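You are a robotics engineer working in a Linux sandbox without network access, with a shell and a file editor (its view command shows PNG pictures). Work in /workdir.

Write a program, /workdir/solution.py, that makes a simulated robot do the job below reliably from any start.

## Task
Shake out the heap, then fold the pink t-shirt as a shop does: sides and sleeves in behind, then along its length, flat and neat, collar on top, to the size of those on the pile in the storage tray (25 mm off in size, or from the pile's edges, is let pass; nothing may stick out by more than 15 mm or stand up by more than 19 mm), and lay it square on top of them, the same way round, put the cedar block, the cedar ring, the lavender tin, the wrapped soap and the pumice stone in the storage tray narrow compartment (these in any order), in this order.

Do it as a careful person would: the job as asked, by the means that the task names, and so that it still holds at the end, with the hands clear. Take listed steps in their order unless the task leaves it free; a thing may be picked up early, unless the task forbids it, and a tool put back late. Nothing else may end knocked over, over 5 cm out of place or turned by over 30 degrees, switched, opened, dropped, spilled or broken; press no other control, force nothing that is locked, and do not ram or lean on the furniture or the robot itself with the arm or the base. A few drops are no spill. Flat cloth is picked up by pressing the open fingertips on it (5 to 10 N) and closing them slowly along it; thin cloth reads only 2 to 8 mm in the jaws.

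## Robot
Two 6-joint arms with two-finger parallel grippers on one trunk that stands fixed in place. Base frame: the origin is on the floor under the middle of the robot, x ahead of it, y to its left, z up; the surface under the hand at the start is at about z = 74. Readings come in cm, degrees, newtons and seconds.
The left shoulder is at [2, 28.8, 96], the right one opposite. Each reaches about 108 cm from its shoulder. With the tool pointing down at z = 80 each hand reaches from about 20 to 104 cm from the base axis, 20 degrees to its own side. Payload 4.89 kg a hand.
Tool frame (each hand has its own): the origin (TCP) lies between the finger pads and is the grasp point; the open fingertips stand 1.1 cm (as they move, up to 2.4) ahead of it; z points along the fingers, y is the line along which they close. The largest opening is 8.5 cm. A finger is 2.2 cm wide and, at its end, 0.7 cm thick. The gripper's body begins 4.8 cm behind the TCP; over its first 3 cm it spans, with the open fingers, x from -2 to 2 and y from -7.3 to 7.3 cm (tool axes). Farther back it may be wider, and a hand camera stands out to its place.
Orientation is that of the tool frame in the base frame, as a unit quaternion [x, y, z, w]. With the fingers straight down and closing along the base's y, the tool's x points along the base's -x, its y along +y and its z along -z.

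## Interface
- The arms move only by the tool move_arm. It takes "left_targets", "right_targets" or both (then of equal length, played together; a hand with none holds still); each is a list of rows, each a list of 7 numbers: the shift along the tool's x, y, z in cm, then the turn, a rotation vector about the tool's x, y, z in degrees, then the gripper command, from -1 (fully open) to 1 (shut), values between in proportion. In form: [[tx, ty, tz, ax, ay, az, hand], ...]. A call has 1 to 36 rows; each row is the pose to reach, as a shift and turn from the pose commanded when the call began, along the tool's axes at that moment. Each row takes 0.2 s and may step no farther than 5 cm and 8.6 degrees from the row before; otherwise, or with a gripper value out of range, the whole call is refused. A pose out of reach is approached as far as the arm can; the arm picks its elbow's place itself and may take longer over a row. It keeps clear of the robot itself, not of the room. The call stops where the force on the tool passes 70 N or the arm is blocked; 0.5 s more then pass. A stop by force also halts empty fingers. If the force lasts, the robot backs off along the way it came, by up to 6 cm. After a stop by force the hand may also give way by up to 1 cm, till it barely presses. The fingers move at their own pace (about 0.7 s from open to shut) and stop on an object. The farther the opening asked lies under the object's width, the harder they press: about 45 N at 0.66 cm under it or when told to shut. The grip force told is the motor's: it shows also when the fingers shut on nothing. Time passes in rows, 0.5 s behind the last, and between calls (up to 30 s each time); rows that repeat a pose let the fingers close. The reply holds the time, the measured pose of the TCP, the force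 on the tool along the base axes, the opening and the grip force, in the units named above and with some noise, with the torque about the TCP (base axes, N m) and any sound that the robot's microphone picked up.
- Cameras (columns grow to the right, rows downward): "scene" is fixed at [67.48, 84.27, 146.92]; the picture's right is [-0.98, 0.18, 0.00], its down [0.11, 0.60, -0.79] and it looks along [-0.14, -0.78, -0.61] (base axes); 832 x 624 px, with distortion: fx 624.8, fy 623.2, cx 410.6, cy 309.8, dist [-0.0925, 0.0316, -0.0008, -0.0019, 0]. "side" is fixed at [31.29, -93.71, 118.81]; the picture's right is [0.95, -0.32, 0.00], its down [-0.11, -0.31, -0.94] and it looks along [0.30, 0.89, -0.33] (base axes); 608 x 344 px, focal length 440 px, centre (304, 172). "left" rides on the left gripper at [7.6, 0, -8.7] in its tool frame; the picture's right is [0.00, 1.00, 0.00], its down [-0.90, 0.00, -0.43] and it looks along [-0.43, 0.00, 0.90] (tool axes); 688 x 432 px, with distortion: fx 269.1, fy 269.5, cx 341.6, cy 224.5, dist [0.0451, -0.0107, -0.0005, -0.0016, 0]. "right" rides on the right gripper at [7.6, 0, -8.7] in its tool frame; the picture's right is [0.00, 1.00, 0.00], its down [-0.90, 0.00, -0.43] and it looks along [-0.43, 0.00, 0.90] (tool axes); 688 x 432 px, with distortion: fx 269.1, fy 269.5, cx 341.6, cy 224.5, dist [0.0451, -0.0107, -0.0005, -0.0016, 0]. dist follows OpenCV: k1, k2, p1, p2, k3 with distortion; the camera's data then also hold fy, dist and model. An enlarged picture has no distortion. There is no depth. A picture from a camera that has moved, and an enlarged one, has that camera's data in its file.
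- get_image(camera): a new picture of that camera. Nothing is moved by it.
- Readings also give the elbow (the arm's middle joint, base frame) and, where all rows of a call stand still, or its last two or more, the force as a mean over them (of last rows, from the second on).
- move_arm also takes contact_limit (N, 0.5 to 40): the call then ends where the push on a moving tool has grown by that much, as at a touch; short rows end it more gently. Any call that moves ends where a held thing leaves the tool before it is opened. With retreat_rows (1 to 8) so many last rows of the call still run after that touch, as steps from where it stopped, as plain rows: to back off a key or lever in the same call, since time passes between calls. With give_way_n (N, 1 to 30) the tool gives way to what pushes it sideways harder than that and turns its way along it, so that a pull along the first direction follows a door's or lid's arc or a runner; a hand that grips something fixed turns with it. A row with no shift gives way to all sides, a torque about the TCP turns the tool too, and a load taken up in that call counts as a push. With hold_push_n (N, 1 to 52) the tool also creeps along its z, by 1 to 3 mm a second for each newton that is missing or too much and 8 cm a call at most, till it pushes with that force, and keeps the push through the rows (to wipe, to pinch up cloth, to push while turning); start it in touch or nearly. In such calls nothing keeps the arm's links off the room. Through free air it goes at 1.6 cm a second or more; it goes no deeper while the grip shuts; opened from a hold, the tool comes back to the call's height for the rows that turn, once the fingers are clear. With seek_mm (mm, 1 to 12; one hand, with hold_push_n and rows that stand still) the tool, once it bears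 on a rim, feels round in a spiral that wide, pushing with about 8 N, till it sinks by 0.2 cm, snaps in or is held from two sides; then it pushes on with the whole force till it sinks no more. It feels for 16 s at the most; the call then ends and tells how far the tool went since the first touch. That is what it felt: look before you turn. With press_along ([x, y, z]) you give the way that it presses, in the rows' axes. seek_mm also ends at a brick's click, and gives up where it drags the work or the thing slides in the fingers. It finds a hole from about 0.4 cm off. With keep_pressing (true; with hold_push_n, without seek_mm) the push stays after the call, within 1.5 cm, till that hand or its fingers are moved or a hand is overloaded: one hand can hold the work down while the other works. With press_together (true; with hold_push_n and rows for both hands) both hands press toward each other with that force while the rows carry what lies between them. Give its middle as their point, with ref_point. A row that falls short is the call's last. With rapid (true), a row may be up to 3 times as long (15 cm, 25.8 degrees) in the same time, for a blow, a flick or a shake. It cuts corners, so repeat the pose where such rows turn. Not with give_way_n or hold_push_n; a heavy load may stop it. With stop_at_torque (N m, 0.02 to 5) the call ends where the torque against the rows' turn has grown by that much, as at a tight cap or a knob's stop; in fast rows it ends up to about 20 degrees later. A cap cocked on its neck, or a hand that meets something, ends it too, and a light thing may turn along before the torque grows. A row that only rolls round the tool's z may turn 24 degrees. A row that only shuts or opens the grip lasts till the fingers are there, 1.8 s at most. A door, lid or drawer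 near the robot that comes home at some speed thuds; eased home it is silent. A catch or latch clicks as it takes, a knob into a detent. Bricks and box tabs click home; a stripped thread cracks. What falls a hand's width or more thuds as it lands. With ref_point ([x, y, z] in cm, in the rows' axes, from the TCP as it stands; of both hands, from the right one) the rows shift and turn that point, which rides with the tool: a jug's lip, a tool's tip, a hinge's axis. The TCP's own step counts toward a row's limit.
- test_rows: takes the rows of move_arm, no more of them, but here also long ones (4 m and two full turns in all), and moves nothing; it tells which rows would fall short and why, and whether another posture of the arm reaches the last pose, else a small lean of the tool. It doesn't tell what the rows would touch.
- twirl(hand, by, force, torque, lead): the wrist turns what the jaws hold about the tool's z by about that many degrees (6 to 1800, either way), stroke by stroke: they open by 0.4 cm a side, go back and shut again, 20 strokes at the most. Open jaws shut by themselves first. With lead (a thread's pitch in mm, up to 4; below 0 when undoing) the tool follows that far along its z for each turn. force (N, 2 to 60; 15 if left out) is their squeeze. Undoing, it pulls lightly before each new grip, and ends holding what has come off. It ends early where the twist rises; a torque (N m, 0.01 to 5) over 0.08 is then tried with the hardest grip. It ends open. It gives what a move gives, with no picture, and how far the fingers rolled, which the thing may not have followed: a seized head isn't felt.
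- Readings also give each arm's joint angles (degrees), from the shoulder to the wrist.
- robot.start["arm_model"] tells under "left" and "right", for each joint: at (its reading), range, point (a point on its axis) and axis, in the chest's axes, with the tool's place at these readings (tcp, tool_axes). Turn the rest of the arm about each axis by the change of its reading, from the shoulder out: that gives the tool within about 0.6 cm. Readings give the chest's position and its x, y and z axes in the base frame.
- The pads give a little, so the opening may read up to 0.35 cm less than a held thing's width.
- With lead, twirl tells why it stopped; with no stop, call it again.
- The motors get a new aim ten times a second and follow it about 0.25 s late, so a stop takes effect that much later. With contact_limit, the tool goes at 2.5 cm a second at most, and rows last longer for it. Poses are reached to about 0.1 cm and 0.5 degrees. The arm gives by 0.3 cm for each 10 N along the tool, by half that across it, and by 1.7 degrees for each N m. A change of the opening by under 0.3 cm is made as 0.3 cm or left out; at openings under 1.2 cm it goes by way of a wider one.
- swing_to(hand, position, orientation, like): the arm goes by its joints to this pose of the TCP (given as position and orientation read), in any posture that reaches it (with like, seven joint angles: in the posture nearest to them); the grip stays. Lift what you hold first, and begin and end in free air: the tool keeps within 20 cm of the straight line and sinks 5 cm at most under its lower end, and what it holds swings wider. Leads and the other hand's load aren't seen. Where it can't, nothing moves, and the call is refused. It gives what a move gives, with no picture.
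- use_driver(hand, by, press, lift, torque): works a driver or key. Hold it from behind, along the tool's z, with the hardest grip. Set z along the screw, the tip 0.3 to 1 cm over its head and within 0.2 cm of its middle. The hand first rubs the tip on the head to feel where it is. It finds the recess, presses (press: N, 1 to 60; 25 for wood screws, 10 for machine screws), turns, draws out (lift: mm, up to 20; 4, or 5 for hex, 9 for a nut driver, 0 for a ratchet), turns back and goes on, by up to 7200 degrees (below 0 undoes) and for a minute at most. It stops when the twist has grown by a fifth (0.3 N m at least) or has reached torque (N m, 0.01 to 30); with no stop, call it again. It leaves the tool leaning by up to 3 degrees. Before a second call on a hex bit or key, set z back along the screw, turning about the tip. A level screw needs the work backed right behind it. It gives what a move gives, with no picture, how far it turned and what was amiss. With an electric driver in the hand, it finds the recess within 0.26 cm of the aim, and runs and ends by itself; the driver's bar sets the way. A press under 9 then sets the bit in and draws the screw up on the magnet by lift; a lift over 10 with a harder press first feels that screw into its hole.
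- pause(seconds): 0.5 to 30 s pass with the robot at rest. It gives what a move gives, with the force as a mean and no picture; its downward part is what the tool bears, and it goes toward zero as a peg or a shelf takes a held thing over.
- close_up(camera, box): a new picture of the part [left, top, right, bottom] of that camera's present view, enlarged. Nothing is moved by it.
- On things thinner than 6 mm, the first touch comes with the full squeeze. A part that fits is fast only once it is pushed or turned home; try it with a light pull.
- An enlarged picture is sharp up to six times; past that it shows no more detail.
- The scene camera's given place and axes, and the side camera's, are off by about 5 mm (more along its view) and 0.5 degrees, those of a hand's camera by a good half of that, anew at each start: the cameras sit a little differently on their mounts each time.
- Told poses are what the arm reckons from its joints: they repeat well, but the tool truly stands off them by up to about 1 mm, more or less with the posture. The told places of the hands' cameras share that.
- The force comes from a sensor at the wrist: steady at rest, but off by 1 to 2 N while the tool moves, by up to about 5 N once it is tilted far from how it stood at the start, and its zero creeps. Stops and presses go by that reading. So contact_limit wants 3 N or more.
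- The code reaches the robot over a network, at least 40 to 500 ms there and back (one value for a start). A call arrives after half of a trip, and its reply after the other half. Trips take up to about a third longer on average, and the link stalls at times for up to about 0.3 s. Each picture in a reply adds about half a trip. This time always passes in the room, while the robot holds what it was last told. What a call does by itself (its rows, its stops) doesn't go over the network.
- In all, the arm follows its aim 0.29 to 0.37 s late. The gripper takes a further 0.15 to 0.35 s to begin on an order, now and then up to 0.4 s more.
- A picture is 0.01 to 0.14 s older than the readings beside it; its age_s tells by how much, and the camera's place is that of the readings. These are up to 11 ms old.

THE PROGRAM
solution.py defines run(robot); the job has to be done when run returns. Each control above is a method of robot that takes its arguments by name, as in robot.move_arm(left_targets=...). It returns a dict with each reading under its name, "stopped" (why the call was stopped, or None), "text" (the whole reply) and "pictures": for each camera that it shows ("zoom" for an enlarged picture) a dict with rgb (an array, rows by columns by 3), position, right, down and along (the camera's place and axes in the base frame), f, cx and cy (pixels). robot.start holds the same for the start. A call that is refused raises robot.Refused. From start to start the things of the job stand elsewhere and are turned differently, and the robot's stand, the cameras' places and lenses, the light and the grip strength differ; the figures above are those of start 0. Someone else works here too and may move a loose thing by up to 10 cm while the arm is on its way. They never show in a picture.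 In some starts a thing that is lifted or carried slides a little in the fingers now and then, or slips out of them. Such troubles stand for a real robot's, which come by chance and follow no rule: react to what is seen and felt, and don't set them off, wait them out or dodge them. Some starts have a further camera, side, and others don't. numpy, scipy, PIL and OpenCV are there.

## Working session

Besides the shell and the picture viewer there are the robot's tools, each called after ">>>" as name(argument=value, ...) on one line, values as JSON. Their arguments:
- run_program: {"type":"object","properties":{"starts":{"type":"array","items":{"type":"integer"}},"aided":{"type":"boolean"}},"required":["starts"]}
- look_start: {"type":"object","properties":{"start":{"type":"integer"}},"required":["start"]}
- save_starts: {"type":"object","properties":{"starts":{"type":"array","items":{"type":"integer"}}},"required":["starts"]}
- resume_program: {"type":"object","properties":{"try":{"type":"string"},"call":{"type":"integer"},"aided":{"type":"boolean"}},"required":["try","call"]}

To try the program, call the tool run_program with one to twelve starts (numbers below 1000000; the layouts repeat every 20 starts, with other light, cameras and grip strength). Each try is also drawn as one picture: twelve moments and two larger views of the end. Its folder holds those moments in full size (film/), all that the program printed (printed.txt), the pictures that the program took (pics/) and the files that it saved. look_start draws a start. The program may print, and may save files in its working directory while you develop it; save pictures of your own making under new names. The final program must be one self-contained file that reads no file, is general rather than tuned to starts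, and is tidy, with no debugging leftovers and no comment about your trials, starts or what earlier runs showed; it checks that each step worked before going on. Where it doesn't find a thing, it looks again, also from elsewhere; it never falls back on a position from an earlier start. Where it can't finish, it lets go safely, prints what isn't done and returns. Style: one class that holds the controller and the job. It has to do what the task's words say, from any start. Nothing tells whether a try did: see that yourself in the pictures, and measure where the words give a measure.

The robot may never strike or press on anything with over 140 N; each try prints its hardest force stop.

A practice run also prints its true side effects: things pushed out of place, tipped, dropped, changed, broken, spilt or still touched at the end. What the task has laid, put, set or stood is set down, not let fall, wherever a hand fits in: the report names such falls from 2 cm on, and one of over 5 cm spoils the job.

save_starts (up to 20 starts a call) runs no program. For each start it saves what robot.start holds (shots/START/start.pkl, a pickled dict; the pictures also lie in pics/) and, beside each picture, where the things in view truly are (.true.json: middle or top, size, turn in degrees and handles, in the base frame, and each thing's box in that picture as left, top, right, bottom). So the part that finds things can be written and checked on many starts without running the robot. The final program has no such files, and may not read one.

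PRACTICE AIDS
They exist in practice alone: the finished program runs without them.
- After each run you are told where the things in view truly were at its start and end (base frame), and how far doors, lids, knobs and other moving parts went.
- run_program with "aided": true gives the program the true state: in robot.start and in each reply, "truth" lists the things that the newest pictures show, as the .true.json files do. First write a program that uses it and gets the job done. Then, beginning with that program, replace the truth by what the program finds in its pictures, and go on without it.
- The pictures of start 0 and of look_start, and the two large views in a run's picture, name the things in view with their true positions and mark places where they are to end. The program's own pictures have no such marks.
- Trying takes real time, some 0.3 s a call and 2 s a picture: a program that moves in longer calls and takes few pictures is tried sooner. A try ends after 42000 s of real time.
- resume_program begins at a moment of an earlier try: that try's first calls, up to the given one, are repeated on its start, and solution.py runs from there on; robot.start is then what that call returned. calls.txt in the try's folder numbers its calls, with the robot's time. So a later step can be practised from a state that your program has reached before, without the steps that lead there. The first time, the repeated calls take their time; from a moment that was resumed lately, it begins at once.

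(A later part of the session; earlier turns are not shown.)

```bash
cd /workdir; wc -l dev/main.py dev/wrap.py dev/x7.py; sed -n 1,420p dev/main.py
```

```text
 1172 dev/main.py
  120 dev/wrap.py
   95 dev/x7.py
 1387 total
"""Shake out a t-shirt, fold it, lay it on the pile, and put five small things in the tray.

Lengths are in cm and angles in degrees, in the base frame. A place on the table is x, y, yaw. A hand's
pose is x, y, z of its shut fingertips, its yaw, and how far its fingers lean toward x and toward y.
A step that does not work raises RuntimeError.
"""
import cv2
import numpy as np
from scipy.ndimage import binary_fill_holes, map_coordinates
from scipy.optimize import minimize
from scipy.spatial.transform import Rotation

SIDE = {"left": 1, "right": -1}
OTHER = {"left": "right", "right": "left"}
INWARD = {"left": -90.0, "right": 90.0}  # the yaw at which a hand's camera looks toward the other hand
OPEN, SHUT = 8.5, 0.0
FINGERTIP = 2.5  # from the TCP to the shut fingertips
CAMERA = np.array([7.6, 0.0, -8.7 - FINGERTIP])  # from the fingertips to the hand's camera, in tool axes
SWIFT, STEADY, GENTLE = 8.0, 4.4, 1.5  # cm a row
PATIENCE = 800.0  # seconds after which no new attempt at the shirt is begun

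TABLE = 74.0
TUB_SIZE, TUB_RIM = (23.2, 29.0), TABLE + 9.0
TRAY_SIZE, TRAY_RIM, TRAY_FLOOR = (41.0, 43.0), TABLE + 3.0, TABLE + 0.5
COMPARTMENT_SIZE, COMPARTMENT_OFFSET = (39.8, 7.8), 17.0
PILE_TOP = TABLE + 4.4
BOARD_TOP = TABLE + 0.8
THINGS = {  # look, length, width, height
    "cedar block": ("cedar", 6.0, 3.0, 2.2),
    "wrapped soap": ("cream", 6.2, 4.0, 2.2),
    "pumice stone": ("speckled", 6.0, 3.8, 2.8),
    "cedar ring": ("cedar", 4.3, 4.3, 1.8),
    "lavender tin": ("purple", 4.8, 4.8, 2.4),
}
RING_WALL = 1.4

# The flat shirt: from the middle of its hem toward the collar, and outward from its centre line.
HEM_CORNER, ARMPIT, SHOULDER, NAPE = (0.4, 23.5), (39.7, 23.8), (61.4, 21.0), (65.1, 0.0)
COLLAR = [NAPE, (65.4, 4.0), (66.7, 7.5), (65.1, 9.3)]
SLEEVE = [SHOULDER, (57.3, 28.4), (50.3, 36.0), (38.3, 28.8)]
SIDE_AND_HEM = [ARMPIT, HEM_CORNER, (0.0, 0.0), (0.0, -10.0)]
LOOP = 1.1  # the length of cloth that a fold takes up by being round


class ShirtJob:
    """The controller of the two arms, and the job that they do."""

    def __init__(self, robot):
        self.robot = robot
        self.readings = robot.start
        self.opening = {hand: OPEN for hand in SIDE}
        self.holding = set()
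        self.near = self.far = self.left_edge = None
        self.tray = self.pile = self.pile_size = None
        self.tub = self.tub_home = None

    # ---------------------------------------------------------------- geometry

    @staticmethod
    def heading(angle):
        return np.array([np.cos(np.radians(angle)), np.sin(np.radians(angle))])

    @staticmethod
    def bearing(vector):
        return float(np.degrees(np.arctan2(vector[1], vector[0])))

    @staticmethod
    def wrap(angle, period, around=0.0):
        return (angle - around + period / 2) % period - period / 2 + around

    def to_world(self, place, points):
        c, s = self.heading(place[2])
        return np.asarray(points, float) @ [[c, s], [-s, c]] + place[:2]

    def to_local(self, place, points):
        c, s = self.heading(place[2])
        return (np.asarray(points, float)[..., :2] - place[:2]) @ [[c, -s], [s, c]]

    @staticmethod
    def grid(xs, ys, cell=0.25):
        return np.stack(np.meshgrid(np.arange(*xs, cell), np.arange(*ys, cell), indexing="ij"), -1)

    def within(self, place, size, points, margin=0.0):
        return (np.abs(self.to_local(place, points)) < np.divide(size, 2) + margin).all(-1)

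    @property
    def tray_edge(self):
        corners = [(TRAY_SIZE[0] / 2 * end, TRAY_SIZE[1] / 2) for end in (1, -1)]
        return self.to_world(self.tray, corners)[:, 1].max()

    @property
    def size(self):
        """The length and width to fold to: those of the pile, whose rounded edges look a little smaller."""
        return self.pile_size + (0.8, 0.3)

    @property
    def middle(self):
        """The y of the middle of the free table between the tray and the left edge."""
        return (self.tray_edge + self.left_edge) / 2

    # ---------------------------------------------------------------- moving

    @staticmethod
    def axes(pose):
        """The tool's axes in a pose, as the columns of a matrix."""
        lean = Rotation.from_rotvec([pose[5], -pose[4], 0.0], degrees=True)
        return (lean * Rotation.from_euler("yz", [180.0, pose[3]], degrees=True)).as_matrix()

    def shortfall(self, hand, pose):
        """How far a pose lies beyond (above 0) or inside (below 0) the arm's easy reach, and the arm's heading."""
        fingers = self.axes(pose)[:, 2]
        wrist = pose[:3] - fingers * (24.2 + FINGERTIP) - [6.0, 42.0 * SIDE[hand], 96.0]
        radius = max(np.hypot(*wrist[:2]), 13.5)
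        angle = np.arctan2(wrist[1], wrist[0]) + SIDE[hand] * np.arcsin(13.4 / radius)
        ahead = np.array([np.cos(angle), np.sin(angle), 0.0])
        link = np.cross(fingers, [-ahead[1], ahead[0], 0.0])
        joint = wrist - 10.0 * link / max(np.linalg.norm(link), 1e-6)
        out = joint @ ahead
        return max(np.hypot(out, joint[2]) - 79.5, 0.0) + min(out - 16.0, 0.0), ahead[:2]

    def pose(self, hand, xy, z, yaw=None, lean=(0.0, 0.0), level=False):
        """Fingers down, or leaning by as much of lean as the arm allows, or leaning as it needs to get there.

        With level, that last lean keeps both fingertips at the same height."""
        for part in np.linspace(1, 0, 16):
            pose = np.array([xy[0], xy[1], z, INWARD[hand] if yaw is None else yaw, *(part * np.array(lean))])
            if self.shortfall(hand, pose)[0] >= 0:
                break
        while True:
            short, way = self.shortfall(hand, pose)
            if short == 0 or np.linalg.norm(pose[4:]) > (35 if level else 88):
                return pose
            if level:
                way = self.heading(pose[3]) * np.copysign(1.0, way @ self.heading(pose[3]))
            further = np.array([*pose[:4], *(pose[4:] + 1.5 * np.sign(short) * way)])
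            if abs(self.shortfall(hand, further)[0]) >= abs(short):
                return pose
            pose = further

    def now(self, hand):
        _, jaws, fingers = Rotation.from_quat(self.readings[hand + "_orientation"]).as_matrix().T
        lean = self.heading(self.bearing(fingers)) * np.degrees(np.arccos(np.clip(-fingers[2], -1, 1)))
        jaws = Rotation.from_rotvec([-lean[1], lean[0], 0.0], degrees=True).apply(jaws)
        yaw = self.wrap(self.bearing(jaws) - 90, 360, -20 * SIDE[hand])
        return np.array([*(self.readings[hand + "_position"] + FINGERTIP * fingers), yaw, *lean])

    @staticmethod
    def shifted(pose, shift):
        return pose + [*shift, 0.0, 0.0, 0.0]

    @staticmethod
    def drawn_in(opening):
        """How much less far the fingertips reach when they are held apart."""
        return 5.7 - np.sqrt(5.7 ** 2 - (opening / 2 - 0.54) ** 2)

    def raised(self, hand, by):
        now = self.now(hand)
        return self.pose(hand, now[:2], now[2] + by, now[3], now[4:])

    def width(self, hand):
        return self.readings[hand + "_gripper_width"]

    def move(self, *legs, may_stop=False, **options):
        """Go through legs. Each gives poses by hand, and may give openings ("open"), "pace" and least "rows"."""
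        hands = [h for h in SIDE if any(h in leg or h in leg.get("open", ()) for leg in legs)]
        tracks = {hand: [np.append(self.now(hand), self.opening[hand])] for hand in hands}
        for leg in legs:
            pace, count, goals = leg.get("pace", STEADY), leg.get("rows", 1), {}
            for hand, track in tracks.items():
                goals[hand] = np.append(leg.get(hand, track[-1][:6]), leg.get("open", {}).get(hand, track[-1][6]))
                change = goals[hand] - track[-1]
                turn = np.linalg.norm(change[3:6]) / np.clip(1.9 * pace, 6, 20)
                count = max(count, np.linalg.norm(change[:3]) / pace, turn)
            for hand, track in tracks.items():
                track.extend(np.linspace(track[-1], goals[hand], int(np.ceil(count)) + 1)[1:])
        return self.follow({hand: np.array(track[1:]) for hand, track in tracks.items()}, may_stop, options)

    def follow(self, tracks, may_stop, options):
        """Send rows of poses and openings, a call at a time; tells whether the arms were stopped."""
        restarts = 0
        while total := len(next(iter(tracks.values()))):
            count = int(np.ceil(total / np.ceil(total / 36)))
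            rows = {hand: track[:count] for hand, track in tracks.items()}
            stopped = self.send(rows, options)
            if any(self.width(hand) < 0.1 for hand in self.holding):
                raise RuntimeError("what the hand held has slipped out of its fingers")
            away = np.max([np.linalg.norm(rows[hand][:, :3] - self.now(hand)[:3], axis=1) for hand in rows], 0)
            if stopped:
                count = np.argmin(away + sum(np.abs(rows[hand][:, 6] - self.width(hand)) for hand in rows))
                self.opening.update({hand: rows[hand][count, 6] for hand in rows})
            if stopped and ("left the tool" in stopped or "broke the call off" in stopped) and restarts < 3:
                restarts += 1  # loose cloth has brushed the fingers, or the link has failed: go on from here
            elif stopped or (away[-1] > 4 and "hold_push_n" not in options):
                if may_stop:
                    return True
                raise RuntimeError(f"the arm was stopped ({stopped or 'out of reach'})")
            tracks = {hand: track[count:] for hand, track in tracks.items()}
        return False

    def send(self, tracks, options):
        targets, rapid = {}, False
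        for hand, track in tracks.items():
            poses = np.vstack([self.now(hand), track[:, :6]])
            axes = np.array([self.axes(pose) for pose in poses])
            tcps = poses[:, :3] - FINGERTIP * axes[:, :, 2]
            shifts, turns = (tcps - tcps[0]) @ axes[0], Rotation.from_matrix(axes[0].T @ axes)
            rapid |= np.linalg.norm(np.diff(shifts, axis=0), axis=1).max() > 4.95
            rapid |= np.degrees((turns[:-1].inv() * turns[1:]).magnitude()).max() > 8.5
            grips = np.clip(1 - 2 * track[:, 6] / OPEN, -1, 1)
            targets[hand + "_targets"] = np.column_stack([shifts[1:], turns[1:].as_rotvec(degrees=True), grips]).tolist()
            self.opening[hand] = track[-1, 6]
        if rapid:
            options = dict(options, rapid=True)
        try:
            self.readings = self.robot.move_arm(**targets, **options)
        except self.robot.Refused as refusal:
            self.readings = self.robot.pause(seconds=0.5)
            return str(refusal)
        return self.readings["stopped"]

    def travel(self, **poses):
        """Take empty hands through free air, opening them on the way."""
        self.move({**poses, "pace": SWIFT, "open": {hand: OPEN for hand in poses}}, {})

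    def rest(self, hand):
        """A pose on the hand's own side, clear of the work."""
        return self.pose(hand, (48.0, self.middle + 45.0 * SIDE[hand]), TABLE + 42)

    # ---------------------------------------------------------------- seeing

    def camera_over(self, hand, xy, height, yaw=None, back=0.0):
        """The pose that puts the hand's camera over xy, or as near as it gets, the fingers leaning back."""
        yaw = INWARD[hand] if yaw is None else yaw
        view = np.array([xy[0], xy[1], TABLE + height, yaw, *(-back * self.heading(yaw))])
        for _ in range(30):
            pose = self.shifted(view, -self.axes(view) @ CAMERA)
            short, way = self.shortfall(hand, pose)
            if short == 0:
                break
            view += np.sign(short) * np.array([*(-0.5 * way), 0.0, 0.0, *way])
        return pose

    @staticmethod
    def develop(picture):
        """Add each pixel's redness, blueness and brightness, with the colour cast taken out by the table's wood."""
        picture = {key: np.asarray(value) for key, value in picture.items() if value is not None}
        red, green, blue = cv2.split(np.log(cv2.GaussianBlur(picture["rgb"].astype("f4"), (0, 0), 0.8) + 3))
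        redness, blueness = red - green, blue - green
        wood = (blueness < -0.2) & (redness > 0.08) & (redness < 0.42)
        if wood.mean() > 0.03:
            redness -= np.median(redness[wood]) - 0.24
        return dict(picture, tones=cv2.merge([redness, blueness, green]))

    def photo(self, hand):
        return dict(self.develop(self.robot.get_image(camera=hand)["pictures"][hand]), shut=hand in self.holding)

    @staticmethod
    def project(picture, points, z):
        """Pixels of points at height z, and which of them are in view and not behind the fingers."""
        rays = np.concatenate([points, np.broadcast_to(z, points.shape[:-1])[..., None]], -1) - picture["position"]
        depth = np.maximum(rays @ picture["along"], 1e-3)
        x, y = np.clip(rays @ picture["right"] / depth, -2, 2), np.clip(rays @ picture["down"] / depth, -2, 2)
        clear = (y < 0.11) | (y < 0.1 + 0.4 * np.abs(x) if picture.get("shut") else (np.abs(x) < 0.31) & (y < 0.57))
        if "dist" in picture:
            k1, k2, p1, p2, k3 = picture["dist"]
            r = x * x + y * y
            scale = 1 + r * (k1 + r * (k2 + r * k3))
            x, y = (x * scale + 2 * p1 * x * y + p2 * (r + 2 * x * x),
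                    y * scale + 2 * p2 * x * y + p1 * (r + 2 * y * y))
        u, v = picture["cx"] + picture["f"] * x, picture["cy"] + picture.get("fy", picture["f"]) * y
        rows, columns = picture["rgb"].shape[:2]
        return u.astype("f4"), v.astype("f4"), clear & (u >= 0) & (v >= 0) & (u <= columns - 1) & (v <= rows - 1)

    def tones(self, pictures, points, z):
        """The colours at a grid of points, each from the nearest camera that sees it; NaN where none does."""
        tones = np.full(points.shape[:2] + (3,), np.nan, "f4")
        nearest = np.full(points.shape[:2], np.inf)
        for picture in pictures:
            u, v, seen = self.project(picture, points, z)
            distance = np.linalg.norm(points - picture["position"][:2], axis=-1)
            better = seen & (distance < nearest)
            tones[better] = cv2.remap(picture["tones"], u, v, cv2.INTER_LINEAR)[better]
            nearest[better] = distance[better]
        return tones

    @staticmethod
    def coloured(tones, colour):
        red, blue, light = np.moveaxis(tones, -1, 0)
        return {
            "wood": (blue < -0.17) & (red > 0.1) & (red < 0.45) & (light > 3.6),
            "pale": (np.abs(red - 0.03) < 0.14) & (blue > -0.17) & (blue < 0.1) & (light > 4.2),
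            "pink": (red > 0.16) & (blue > -0.05) & (blue < 0.9 * red) & (red - 2 * blue < 0.7) & (light > 3.2),
            "pinkish": (blue > -0.11) & (blue < 0.3) & (light > 3.2) & ((red > 0.1) | (light > 5.42)),
            "slate": (np.abs(red) < 0.15) & (blue > 0.03) & (light < 4.8),
        }[colour]

    @staticmethod
    def likeness(tones, look):
        """How much each point looks like one of the small things, from 0 to 1."""
        def ramp(value, none, full):
            return np.nan_to_num(np.clip((value - none) / (full - none), 0, 1))

        red, blue, light = np.moveaxis(tones, -1, 0)
        if look == "cedar":
            return ramp(red, 0.31, 0.42) * ramp(blue, 0.0, -0.1)
        if look == "purple":
            return ramp(blue, 0.2, 0.33) * ramp(red, 0.0, 0.06)
        if look == "cream":
            brightest = np.percentile(np.nan_to_num(light), 99.5)
            return ramp(blue, -0.04, -0.12) * ramp(red, 0.2, 0.13) * ramp(light - brightest, -0.55, -0.25)
        grain = np.sqrt(np.maximum(cv2.cornerMinEigenVal(np.nan_to_num(light, nan=4.5), 5), 0))
        return ramp(grain, 0.06, 0.12) * ramp(np.abs(red), 0.22, 0.12)

    @staticmethod
    def patches(mask, smooth=3, close=3):
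        """The connected parts of a mask, largest first, without specks or holes."""
        mask = binary_fill_holes(cv2.morphologyEx(mask.astype("u1"), cv2.MORPH_CLOSE, np.ones((close, close), "u1")))
        round_brush = cv2.getStructuringElement(cv2.MORPH_ELLIPSE, (smooth, smooth))
        mask = cv2.morphologyEx(mask.astype("u1"), cv2.MORPH_OPEN, round_brush)
        _, labels, stats, _ = cv2.connectedComponentsWithStats(mask)
        return [labels == 1 + i for i in np.argsort(-stats[1:, cv2.CC_STAT_AREA])[:12]]

    def box_around(self, points, around=0.0):
        """The place and size of the smallest rectangle round points, its yaw within 45 degrees of around."""
        centre, size, angle = cv2.minAreaRect(points.astype("f4"))
        yaw = self.wrap(angle, 90, around)
        return np.array([*centre, yaw]), np.array(size[::-1] if round((yaw - angle) / 90) % 2 else size)

    def long_edges(self, place, cloth):
        """Stations along a folded shirt, short of its ends, and at each its two edges across it."""
        local = self.to_local(place, cloth)
        stations = np.arange(local[:, 0].min() + 3, local[:, 0].max() - 7, 2.0)
        slices = [local[np.abs(local[:, 0] - station) < 0.5, 1] for station in stations]
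        if len(stations) < 8 or min(map(len, slices)) == 0:
            raise RuntimeError("the folded shirt has lost its shape")
        return stations, {-1: np.array([s.min() for s in slices]), 1: np.array([s.max() for s in slices])}

    def measure_fold(self, guess, cloth):
        """The place of the middle of a folded shirt, its yaw as that of guess, and its length and width."""
        stations, edges = self.long_edges(guess, cloth)
        slope, offset = np.polyfit(stations, (edges[1] + edges[-1]) / 2, 1)
        place = np.array([*self.to_world(guess, (0, offset)), guess[2] + np.degrees(np.arctan(slope))])
        along = self.to_local(place, cloth)[:, 0]
        place[:2] = self.to_world(place, ((along.min() + along.max()) / 2, 0))
        return place, np.array([np.ptp(along), np.median(edges[1] - edges[-1])])

    @staticmethod
    def outline(*lines):
        """Points on and beside lines that have the inside on their left, each with its distance outside."""
        marks = []
        for line in lines:
            for start, end in zip(np.array(line[:-1]), np.array(line[1:])):
                length = np.linalg.norm(end - start)
                outward = np.array([end[1] - start[1], start[0] - end[0]]) / length
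                count = max(1, round(length / 2.5))
                for part in (np.arange(count) + 0.5) / count:
                    marks += [(*(start + (end - start) * part + outward * off), off) for off in (-1.0, 0.0, 1.0)]
        return np.array(marks)

    def fit(self, mask, points, outline, guess, shift, turn):
        """The place near guess where an outline lies best on the mask's edge, and each mark's miss there."""
        origin, cell = points[0, 0], points[1, 0, 0] - points[0, 0, 0]
        outside, inside = (cv2.distanceTransform(m.astype("u1"), cv2.DIST_L2, 5) for m in (~mask, mask))
        distance = np.where(mask, 0.5 - inside, outside - 0.5) * cell

        def misses(place, offsets=0.0, order=1):
            cells = (self.to_world(place, outline[:, :2]) + offsets - origin) / cell
            return map_coordinates(distance, np.moveaxis(cells, -1, 0), order=order, mode="nearest") - outline[:, 2]

        steps = np.linspace(-shift, shift, 2 * int(np.ceil(shift / 1.5)) + 1)
        offsets = np.stack(np.meshgrid(steps, steps), -1).reshape(-1, 1, 2)
        trials = []
        for yaw in guess[2] + np.linspace(-turn, turn, 2 * int(np.ceil(turn / 4)) + 1):
            costs = np.minimum(np.abs(misses(np.array([*guess[:2], yaw]), offsets, 0)), 3.0).mean(1)
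            trials.append((costs.min(), *(guess[:2] + offsets[costs.argmin(), 0]), yaw))
        start = np.array(min(trials)[1:])
        simplex = start + np.vstack([np.zeros(3), np.diag([1.0, 1.0, 2.0])])
        best = minimize(lambda place: np.minimum(np.abs(misses(place)), 1.5).mean(), start, method="Nelder-Mead",
                        options={"initial_simplex": simplex, "xatol": 0.03, "fatol": 1e-3}).x
        return best, misses(best)

    @staticmethod
    def corners(size):
        return np.array([(-1, -1), (1, -1), (1, 1), (-1, 1), (-1, -1)]) * size / 2

    def relief(self, pictures, points, levels, window):
        """Heights from two pictures: at each point the level where they agree best, and how well they do."""
        def blur(image):
            return cv2.GaussianBlur(image.astype("f4"), (0, 0), window / 2)

        scores = []
        for z in levels:
            views = [self.tones([picture], points, z)[..., 2] for picture in pictures]
            both = np.isfinite(sum(views))
            seen = blur(both) + 1e-6
            first, second = (np.where(both, view - blur(np.where(both, view, 0)) / seen, 0) for view in views)
            scores.append(seen * blur(first * second) / np.sqrt(blur(first ** 2) * blur(second ** 2) + 1e-10))
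        return np.asarray(levels)[np.argmax(scores, 0)], np.max(scores, 0)

    # ---------------------------------------------------------------- the table, the tray and the tub

    def survey(self):
        """Find the table's edges, the pile with its tray, and the tub."""
        points, pictures = self.grid((5, 125), (-100, 85), 0.5), []
        for left, right, x in ((52, -42, 55), (32, -56, 55), (60, -28, 62)):
            self.travel(left=self.pose("left", (x, left), TABLE + 56), right=self.pose("right", (x, right), TABLE + 56))
            pictures += [self.photo(hand) for hand in SIDE]
            if len(pictures) > 2 and self.read_survey(pictures, points):
                self.find_tray()
                return
        raise RuntimeError("the table and the pile in its tray are not found")

    def read_survey(self, pictures, points):
        tops = self.patches(self.coloured(self.tones(pictures, points, TABLE), "wood"), smooth=5, close=1)
        if not tops:
            return False
        top = points[tops[0]]
        self.near, self.far = np.percentile(top[top[:, 1] > 0, 0], [0.3, 99.7])
        self.left_edge = np.percentile(top[:, 1], 99.9)
        over_table = (points[..., 0] > self.near) & (points[..., 0] < self.far) & (points[..., 1] < self.left_edge)
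```

```bash
cd /workdir; sed -n 420,820p dev/main.py
```

```text
        over_table = (points[..., 0] > self.near) & (points[..., 0] < self.far) & (points[..., 1] < self.left_edge)
        for patch in self.patches(self.coloured(self.tones(pictures, points, PILE_TOP), "pink") & over_table):
            place, size = self.box_around(points[patch])
            if 800 < size.prod() < 1500 and patch.sum() * 0.25 > 0.83 * size.prod():
                self.pile = place
                break
        else:
            return False
        beside_tray = over_table & (points[..., 1] > self.pile[1] + 38)
        pale = self.patches(self.coloured(self.tones(pictures, points, TUB_RIM), "pale") & beside_tray, smooth=15)
        if pale and pale[0].sum() * 0.25 > 0.5 * np.prod(TUB_SIZE):
            self.tub = np.array([*points[pale[0]].mean(0), 90.0])
        return True

    def top_shirt(self, picture, points, z):
        """The mask of the uppermost shirt in the tray, without the pink shadows round it."""
        tones = self.tones([picture], points, z)
        inner = self.within(self.pile, (20, 16), points) & self.coloured(tones, "pink")
        if not inner.any():
            return None
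        red, _, light = np.median(tones[inner], 0)
        same = (tones[..., 2] > light - 0.6) & self.coloured(tones, "pinkish")
        same &= (tones[..., 0] > 0.65 * red) | ((tones[..., 2] > light) & (tones[..., 0] > 0.35 * red))
        return next((patch for patch in self.patches(same) if patch[inner].mean() > 0.8), None)

    def find_tray(self):
        """Measure the pile and the tray from above."""
        for height in (56, 62, 50):
            self.travel(right=self.camera_over("right", self.pile[:2] + [0, 2], height, back=9.5))
            picture = self.photo("right")
            points = self.grid(self.pile[0] + np.array([-36, 36]), self.pile[1] + np.array([-32, 40]), 0.2)
            top = self.top_shirt(picture, points, PILE_TOP - 1)
            if top is None:
                continue
            self.pile, self.pile_size = self.measure_fold(self.pile, points[top])
            tones = self.tones([picture], points, TRAY_RIM)
            guess = np.array([*self.to_world(self.pile, (0, 4.3)), self.pile[2]])
            not_wood = self.coloured(tones, "pale") | self.within(guess, TRAY_SIZE, points, -3.5)
            rim = self.outline(self.corners(TRAY_SIZE))
            tray, misses = self.fit(self.patches(not_wood, smooth=1)[0], points, rim, guess, 4, 4)
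            if np.mean(np.abs(misses) < 0.8) > 0.5 and abs(picture["position"][:2] - self.pile[:2]).max() < 6:
                self.tray = tray
                return
        raise RuntimeError("the storage tray is not found")

    def find_tub(self):
        for height in (50, 58, 44):
            self.travel(left=self.camera_over("left", (min(self.tub[0] - 6, 70.0), self.tub[1]), height, 0.0, back=5))
            if self.read_tub(self.photo("left")):
                return
        raise RuntimeError("the clothes tub is not found")

    def read_tub(self, picture):
        """Fit the outline that the tub's rim and foot make together, where it stands out against the table."""
        eye = picture["position"]
        shrink = (eye[2] - TUB_RIM) / (eye[2] - TABLE)

        def on_table(spots, margin):
            x, y = np.moveaxis(eye[:2] + (spots - eye[:2]) / shrink, -1, 0)
            seen = self.project(picture, spots, TUB_RIM)[2]
            return seen & (x < self.far - margin) & (y < self.left_edge - margin) & (y > self.tray_edge + 2 + margin)

        points = self.grid(self.tub[0] + np.array([-34, 34]), self.tub[1] + np.array([-34, 34]))
        pale = self.coloured(self.tones([picture], points, TUB_RIM), "pale") & on_table(points, -1.0)
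        for patch in self.patches(pale, smooth=15)[:1]:
            fits = []
            for yaw in range(0, 180, 30):
                tub = np.array([*points[patch].mean(0), yaw])
                for shift, turn in ((6, 16), (1.5, 4)):
                    rim = self.to_world(tub, self.corners(TUB_SIZE))
                    both = self.to_local(tub, np.vstack([rim, eye[:2] + (rim - eye[:2]) * shrink]))
                    hull = cv2.convexHull(both.astype("f4"))[:, 0]
                    marks = self.outline([*hull, hull[0]])
                    marks = marks[on_table(self.to_world(tub, marks[:, :2]), 0.5)]
                    if len(marks) == 0:
                        return False
                    tub, misses = self.fit(patch, points, marks, tub, shift, turn)
                fits.append((np.sum(np.abs(misses) < 0.7) - np.sum(np.abs(misses) > 0.7), *tub))
            self.tub = np.array(max(fits)[1:])
            return max(fits)[0] > 25
        return False

    def move_tub(self, goal):
        """Carry the tub to a place by the middle of a long side of its rim, just clear of the table."""
        rim = (TUB_SIZE[0] / 2 - 0.2, 0.0)
        for _ in range(4):
            self.find_tub()
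            if np.linalg.norm(self.tub[:2] - goal[:2]) < 2.0 and abs(self.wrap(self.tub[2] - goal[2], 180)) < 6:
                return
            start = np.array([*self.tub[:2], self.wrap(self.tub[2], 180, 125)])
            end = np.array([*goal[:2], self.wrap(goal[2], 180, 125)])
            inner, outer = sorted((start, end), key=lambda place: place[0])
            round_heap = np.array([max(inner[0], outer[0] - 8), inner[1], outer[2]])

            def at(place, z):
                return self.pose("left", self.to_world(place, rim), z, place[2] - 90, level=True)

            grasp = TUB_RIM - 5.0
            self.move({"left": at(start, TUB_RIM + 6), "open": {"left": 5.0}, "pace": SWIFT}, {"left": at(start, TUB_RIM + 1)})
            try:
                self.move({"left": at(start, grasp)}, contact_limit=12)
                self.move({"open": {"left": SHUT}})
                self.holding.add("left")
                self.move({"left": at(start, grasp + 2.5), "pace": 1.0},
                          *({"left": at(place, grasp + 2.5), "pace": 2.5} for place in (round_heap, end)),
                          {"left": at(end, grasp + 0.1), "pace": 0.6})
                self.tub = end
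            except RuntimeError as trouble:
                print("moving the tub:", trouble)
            self.holding.clear()
            self.move({"open": {"left": 5.0}}, {"left": self.raised("left", 14), "pace": 3.0}, may_stop=True)
        raise RuntimeError("the clothes tub could not be moved")

    def clear_tub(self):
        """Stand the tub along the far edge of the table, out of the way of the shirt and its sleeves."""
        if self.tub is not None:
            self.find_tub()
            self.tub_home = self.tub.copy()
            self.move_tub(np.array([self.far - TUB_SIZE[0] / 2 - 0.5, self.middle - 14, 180.0]))

    # ---------------------------------------------------------------- handling cloth

    def cloth_in(self, pictures, z=TABLE + 0.4):
        """The shirt's mask over the free table, and the grid that it lies on."""
        points = self.grid((self.near - 8, self.far), (self.tray_edge - 14, self.left_edge + 8))
        tones = self.tones(pictures, points, z)
        free = (points[..., 0] > self.near + 0.5) & (points[..., 1] < self.left_edge - 0.5)
        free &= ~self.within(self.tray, TRAY_SIZE, points, 2.0)
        if self.tub is not None:
            free &= ~self.within(self.tub, TUB_SIZE, points, 7.0)
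        pink = self.coloured(tones, "pink") & ~self.within(self.pile, self.pile_size, points, 4.0)
        for patch in self.patches(pink | (self.coloured(tones, "pinkish") & free), smooth=5):
            if pink[patch].mean() > 0.3 and patch.sum() > 500:
                return patch, points
        return None, points

    def view_cloth(self):
        """Look down on the free table with both hands; gives the shirt's mask, its grid and the pictures."""
        for x, height in ((self.near + 30, 54), (self.near + 22, 60), (self.near + 40, 50)):
            self.travel(**{hand: self.camera_over(hand, (x, self.middle + 27 * SIDE[hand]), height) for hand in SIDE})
            pictures = {hand: self.photo(hand) for hand in SIDE}
            mask, points = self.cloth_in(pictures.values())
            if mask is not None:
                return mask, points, pictures
        raise RuntimeError("the shirt is not found on the table")

    def inset(self, mask, points, spot, margin=2.2):
        """The point nearest to spot that lies well on the cloth, with room for a hand."""
        good = cv2.distanceTransform(mask.astype("u1"), cv2.DIST_L2, 5) * 0.25 > margin
        good &= (points[..., 0] > self.near + 3) & (points[..., 1] < self.left_edge - 2)
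        good &= ~self.within(self.tray, TRAY_SIZE, points, 4.0)
        if self.tub is not None:
            good &= ~self.within(self.tub, TUB_SIZE, points, 6.5)
        if not good.any():
            raise RuntimeError("there is no room to pinch the shirt")
        return points[good][np.linalg.norm(points[good] - spot, axis=1).argmin()]

    def touch(self, hand, xy, yaw, z=TABLE):
        return self.pose(hand, xy, z, yaw, level=True)

    def pinch(self, poses, opening, thickness=0.1, shut=None):
        """Press the open fingertips on the cloth and shut them along it, until each hand has this much of it.

        With shut, the hands go on to those poses while the fingers close."""
        def above(height, where=poses):
            return {hand: self.pose(hand, where[hand][:2], where[hand][2] + height, where[hand][3], where[hand][4:],
                                    level=True) for hand in hands}

        def gape(width):
            return {"open": dict.fromkeys(hands, width)}

        hands = list(poses)
        self.move({**above(11), **gape(opening), "pace": SWIFT}, above(2.5),
                  {**above(0.5 - self.drawn_in(opening)), "pace": 1.0})
        for wider in (max(opening, 7.0), 8.0, None):
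            self.move({"rows": 3}, {**above(0.6, shut or poses), **gape(1.2 + thickness), "rows": 10}, hold_push_n=9)
            self.move(gape(SHUT))
            self.holding |= {hand for hand in hands if self.width(hand) >= 0.1}
            hands = [hand for hand in hands if self.width(hand) < thickness]
            if not hands or not wider:
                break
            self.holding -= set(hands)
            self.move({**gape(3.0), **above(1.0, shut or poses)}, {**above(3.5, shut or poses), **gape(wider)},
                      above(3.0), {**above(0.5 - self.drawn_in(wider)), "pace": 1.0})
        if not self.holding.issuperset(hands):
            raise RuntimeError("the fingers did not catch the cloth")

    def pinch_line(self, hem, shoulder):
        """Pinch both layers at a spot on the hem and one on a shoulder, across the line between them."""
        turn = self.bearing(shoulder - hem) - 90
        self.pinch({hand: self.touch(hand, spot, INWARD[hand] + turn)
                    for hand, spot in (("left", shoulder), ("right", hem))}, 6.0, 0.28)

    def pinch_edge(self, at, opening, thickness):
        """Hold the cloth down with one finger of each hand, and sweep its edge up against that with the other.

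        at(depth, lean) gives the poses so far inside the edge, leaning inward. Gives how deep the grip is."""
        tilt = np.degrees(thickness / opening)
        self.pinch(at(opening / 2 - 0.7, 0.8 * tilt), opening, thickness, at(opening - 1.2, 2 * tilt))
        return opening - 0.7

    def release(self, hands, opening=4.0):
        """Open the fingers and draw them back off the cloth."""
        self.holding -= set(hands)
        back = {hand: self.shifted(self.now(hand), -5 * self.axes(self.now(hand))[:, 2]) for hand in hands}
        legs = [{hand: self.pose(hand, pose[:2], max(pose[2], least), pose[3], pose[4:] * (1, lean))
                 for hand, pose in back.items()} for least, lean in ((TABLE, 0.6), (TABLE + 18, 0.0))]
        self.move({"open": dict.fromkeys(hands, opening)}, {**legs[0], "pace": 2.5}, legs[1])

    def let_go(self):
        """After a trouble: set down what is still held, over the free table, and lift the hands."""
        held = [hand for hand in SIDE if self.opening[hand] == SHUT and self.width(hand) >= 0.1]
        self.holding.clear()
        legs = [{"open": {hand: max(self.opening[hand], 4.0) for hand in SIDE if hand not in held}},
                {hand: self.raised(hand, max(0.0, TABLE + 25 - self.now(hand)[2])) for hand in SIDE}]
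        for height in (60, 10) if held else ():
            spots = {hand: (self.near + 28, self.middle + 16 * SIDE[hand] * (len(held) - 1)) for hand in held}
            legs.append({hand: self.pose(hand, spots[hand], TABLE + height) if hand in held else self.rest(hand)
                         for hand in SIDE})
        self.move(*legs, may_stop=True)
        if held:
            self.release(held, OPEN)

    def shake(self, poses):
        """Legs that shake what hangs from these poses."""
        low = {hand: self.shifted(pose, (0, 0, -9)) for hand, pose in poses.items()}
        return [{**pose, "pace": 10.0} for pose in (low, poses, low, poses)] + [{"rows": 2}]

    @staticmethod
    def tip_of(cloth, remoteness):
        """The spot to pinch just inside the most remote tip of the cloth, and the way that this tip points."""
        tip = cloth[remoteness > remoteness.max() - 0.4].mean(0)
        way = tip - cloth[np.linalg.norm(cloth - tip, axis=1) < 7].mean(0)
        way /= max(np.linalg.norm(way), 1e-6)
        return tip - 2.5 * way, way

    # ---------------------------------------------------------------- shaking out

    def grab_heap(self, centre):
        """Take the top fold of the heap; gives the hand that has it."""
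        hand = "right" if centre[1] < 28 else "left"
        pictures = []
        for side in (-4.5, 4.5):
            self.travel(**{hand: self.camera_over(hand, centre + [side, 3 * SIDE[hand]], 48, back=9.5),
                           OTHER[hand]: self.rest(OTHER[hand])})
            pictures.append(self.photo(hand))
        top, height = self.heap_top(pictures, centre)
        if height < TABLE + 5.5:
            self.pinch({hand: self.touch(hand, top, INWARD[hand], max(TABLE, height - 1.5))}, 6.0)
            return hand
        self.move({hand: self.pose(hand, top, height + 4), "open": {hand: 5.0}, "pace": SWIFT},
                  {hand: self.pose(hand, top, height - 4.5), "pace": 3.0}, {"open": {hand: SHUT}})
        self.holding.add(hand)
        return hand

    def grab_tip(self, mask, points):
        """Take the tip that lies farthest from the long axis of a spread shirt; gives the hand that has it."""
        cloth = points[mask]
        across = np.linalg.eigh(np.cov(cloth.T))[1][:, 0]
        spot, way = self.tip_of(cloth, np.abs((cloth - cloth.mean(0)) @ across))
        hand = "left" if spot[1] > self.middle - 10 else "right"
        self.travel(**{OTHER[hand]: self.rest(OTHER[hand])})
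        self.pinch_tip(hand, self.inset(mask, points, spot, 1.2), way)
        return hand

    def pinch_tip(self, hand, spot, way):
        yaw = INWARD[hand] + np.clip(self.wrap(self.bearing(way) - INWARD[hand], 180), -65, 65)
        self.pinch({hand: self.touch(hand, spot, yaw)}, 6.0)

    def heap_top(self, pictures, centre):
        points = self.grid(centre[0] + np.array([-14, 14]), centre[1] + np.array([-14, 14]))
        heights, scores = self.relief(pictures, points, np.arange(TABLE, TABLE + 20, 0.5), 6)
        sure = (scores > 0.6) & ~self.within(self.pile, self.pile_size, points, 2.0)
        cloth = np.all([self.coloured(self.tones([picture], points, heights), "pinkish") for picture in pictures], 0)
        if self.tub is not None:
            cloth &= ~self.within(self.tub, TUB_SIZE, points, 2.0)
        heights = cv2.medianBlur((4 * (heights - TABLE) * (sure & cloth)).astype("u1"), 15) / 4
        merit = cv2.GaussianBlur(heights + 3.0 * cloth, (0, 0), 8)
        best = np.unravel_index(merit.argmax(), merit.shape)
        if not cloth[best]:
            raise RuntimeError("the top of the heap is not found")
        return points[best], TABLE + heights[best]

    def take_lowest(self, hand, bunched=False):
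        """Let the shirt hang from a hand, drag its lowest tip out on the table, and pinch that with the other.

        Bunched, as it comes out of the heap, it hangs shorter and is shaken first."""
        other = OTHER[hand]
        if hand == "left":
            start, way = np.array([max(self.near + 22, 44), self.tray_edge + 9]), self.heading(90)
        else:
            start = np.array([max(self.near + 9, 32), min(self.middle + 6, 26)])
            way = self.heading(self.bearing([self.near + 50, self.tray_edge - 8] - start))
        if other in self.holding:
            self.holding.remove(other)
            back = self.now(other)[:2] + 0.25 * (self.now(hand) - self.now(other))[:2]
            self.move({hand: self.raised(hand, 10), other: self.pose(other, back, TABLE + 28), "pace": 6.0},
                      {hand: self.raised(hand, 20), "open": {other: OPEN}, "rows": 3})
        for top, low, length in [(64, 15, 52), (50, 6, 50)] if bunched else [(78, 44, 63), (72, 24, 60)]:
            high, end = {hand: self.pose(hand, start, TABLE + top)}, start + length * way
            self.move({hand: self.raised(hand, 18), other: self.rest(other), "pace": SWIFT}, {**high, "pace": 7.0},
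                      *(self.shake(high) if bunched else [{"rows": 3}]))
            self.move({hand: self.pose(hand, start + 0.45 * length * way, TABLE + low + 7), "pace": 6.0},
                      {hand: self.pose(hand, end, TABLE + low), "pace": 5.0,
                       other: self.camera_over(other, end - 44 * way, 48, self.bearing(way))}, {})
            mask, points = self.cloth_in([self.photo(other)])
            cloth = points[mask] if mask is not None else np.empty((0, 2))
            cloth = cloth[(end - cloth) @ way > 16]
            if len(cloth) > 400:
                spot, way = self.tip_of(cloth, np.linalg.norm(cloth - end, axis=1))
                self.pinch_tip(other, self.inset(mask, points, spot, 1.2), way)
                return other
        raise RuntimeError("the shirt did not trail out on the table")

    def apart(self, x, span, height, lean=0.0, y=None, yaws=INWARD):
        """Poses this far apart along y, by default such that the shirt just clears the tray."""
        y = max(self.middle - 1, self.tray_edge + 35.5) if y is None else y
        return {hand: self.pose(hand, (x, y + span / 2 * SIDE[hand]), TABLE + height, yaws[hand], (lean, 0.0))
                for hand in SIDE}

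    def stretch(self, most):
        """Draw the hands apart until the cloth between them is taut; gives how far apart to carry it."""
        self.move({**{hand: self.shifted(self.now(hand), (0, most / 2 * SIDE[hand], 0)) for hand in SIDE},
                   "pace": 0.5}, contact_limit=3.5, may_stop=True)
        return self.now("left")[1] - self.now("right")[1] - 1.0

    def lay_diagonal(self):
        """Hold the shirt out between a hem corner and the opposite sleeve, and lay it down away from the robot."""
        start, end = max(self.near - 1, 21), max(self.near + 52, 72)
        self.move({hand: self.raised(hand, 8) for hand in SIDE}, {**self.apart(start + 12, 60, 52), "pace": 6.0})
        span = min(self.stretch(16), self.left_edge - self.tray_edge - 7)

        def at(x, height):
            return self.apart(x, span, height, y=self.middle + 1)

        self.move(at(start + 12, 58), *self.shake(at(start + 12, 58)), at(start, 48), at(start + 3, 40),
                  at(end - 6, 6), {**at(end, 1.5), "pace": 3.0})
        self.release(SIDE)

    def shake_by_shoulders(self, place, mask, points):
        """Shake the shirt by its shoulders and lay its lower part down; then the right hand takes the far hem corner."""
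        half, slant, most_yaw = 16.5, 25.0, {"left": 105.0, "right": 155.0}
        spots = {hand: self.to_world(place, (self.shoulder_line(half) - 2.0, -half * SIDE[hand])) for hand in SIDE}
        start = np.array([*(spots["left"] + spots["right"]) / 2, self.wrap(place[2] - 90, 360, 90)])
        end = np.array([self.near + 26.0, self.tray_edge + 10.0, slant])
        splay = {"left": 8.0, "right": -12.0} if start[2] < 75 else dict.fromkeys(SIDE, 0.0)  # keeps the arms apart

        def grip(hand):
            yaw = min(start[2] - 10 * SIDE[hand], most_yaw[hand])
            spot = self.inset(mask, points, spots[hand], 1.5)
            return self.pose(hand, spot, TABLE, yaw, splay[hand] * self.heading(yaw), level=True)

        def at(centre, height, ahead=0.0, lean=0.0):
            centre = centre + [*ahead * self.heading(slant + 77), 0]
            return {hand: self.pose(hand, self.to_world(centre, ((half + 0.3) * SIDE[hand], 0)), TABLE + height,
                                    min(centre[2], most_yaw[hand]), lean * splay[hand] * self.heading(centre[2]))
                    for hand in SIDE}

        self.pinch({hand: grip(hand) for hand in SIDE}, 5.2)
        self.move({**{hand: self.raised(hand, 16) for hand in SIDE}, "pace": 5.0},
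                  *({**at(start + (end - start) * part, 16 + 60 * np.sqrt(part), lean=1 - part), "pace": SWIFT}
                    for part in np.linspace(0.1, 1, 10)), *self.shake(at(end, 76)), {"rows": 2})
        self.move(at(end, 63, 3), at(end, 52, 15), at(end, 37, 31), {"rows": 1})
        self.holding.remove("right")
        corner = self.to_world(end, (HEM_CORNER[1], 3))
        clear = self.shifted(self.now("right"), (0, -10, 12))
        self.move({"open": {"right": OPEN}}, {"right": clear, "left": at(end, 30, 38)["left"]},
                  {"right": self.camera_over("right", corner - [4, 8], 48), "pace": SWIFT}, {})
        mask, points = self.cloth_in([self.photo("right")])
        if mask is None:
            raise RuntimeError("the hem is not found")
        spot, _ = self.tip_of(points[mask], points[mask] @ self.heading(slant - 45))
        if np.linalg.norm(spot - corner) > 18:
            raise RuntimeError("the hem did not hang free")
        spot = self.inset(mask, points, spot + self.heading(slant + 135))
        self.pinch({"right": self.touch("right", spot, slant + 90)}, 6.0, 0.28)

    def lay_flat(self, left_yaw=INWARD["left"]):
        """Let the shirt hang from one side, held at hem and shoulder, and lay it down toward the robot."""
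        end, span = max(self.near + 5, 26), 56.0

        def at(x, height):
            return self.apart(end + x, span, height, yaws={**INWARD, "left": left_yaw})

        self.move({**{hand: self.raised(hand, 20) for hand in SIDE}, "pace": 6.0}, {**at(48, 68), "pace": 6.0},
                  *self.shake(at(48, 68)))
        span = self.stretch(8)
        self.move(at(57, 64), {"rows": 2}, at(52, 47), at(29, 26), at(6, 6), {**at(0, 1.5), "pace": 3.0})
        self.release(SIDE)

    @staticmethod
    def shoulder_line(across):
        return np.interp(across, (COLLAR[-1][1], SHOULDER[1]), (COLLAR[-1][0], SHOULDER[0]))

    def collar_to(self, across):
        """The outline from the nape to this far out on a shoulder, and the same leading in on the other side."""
        half = COLLAR + [(self.shoulder_line(across), across)]
        return half, [(along, -out) for along, out in half[:0:-1]]

    def fit_part(self, mask, points, line, side, anchor, guess, shift, turn):
        """Fit a part of the shirt's outline, mirrored where side is -1, whose point anchor lies near guess.
```

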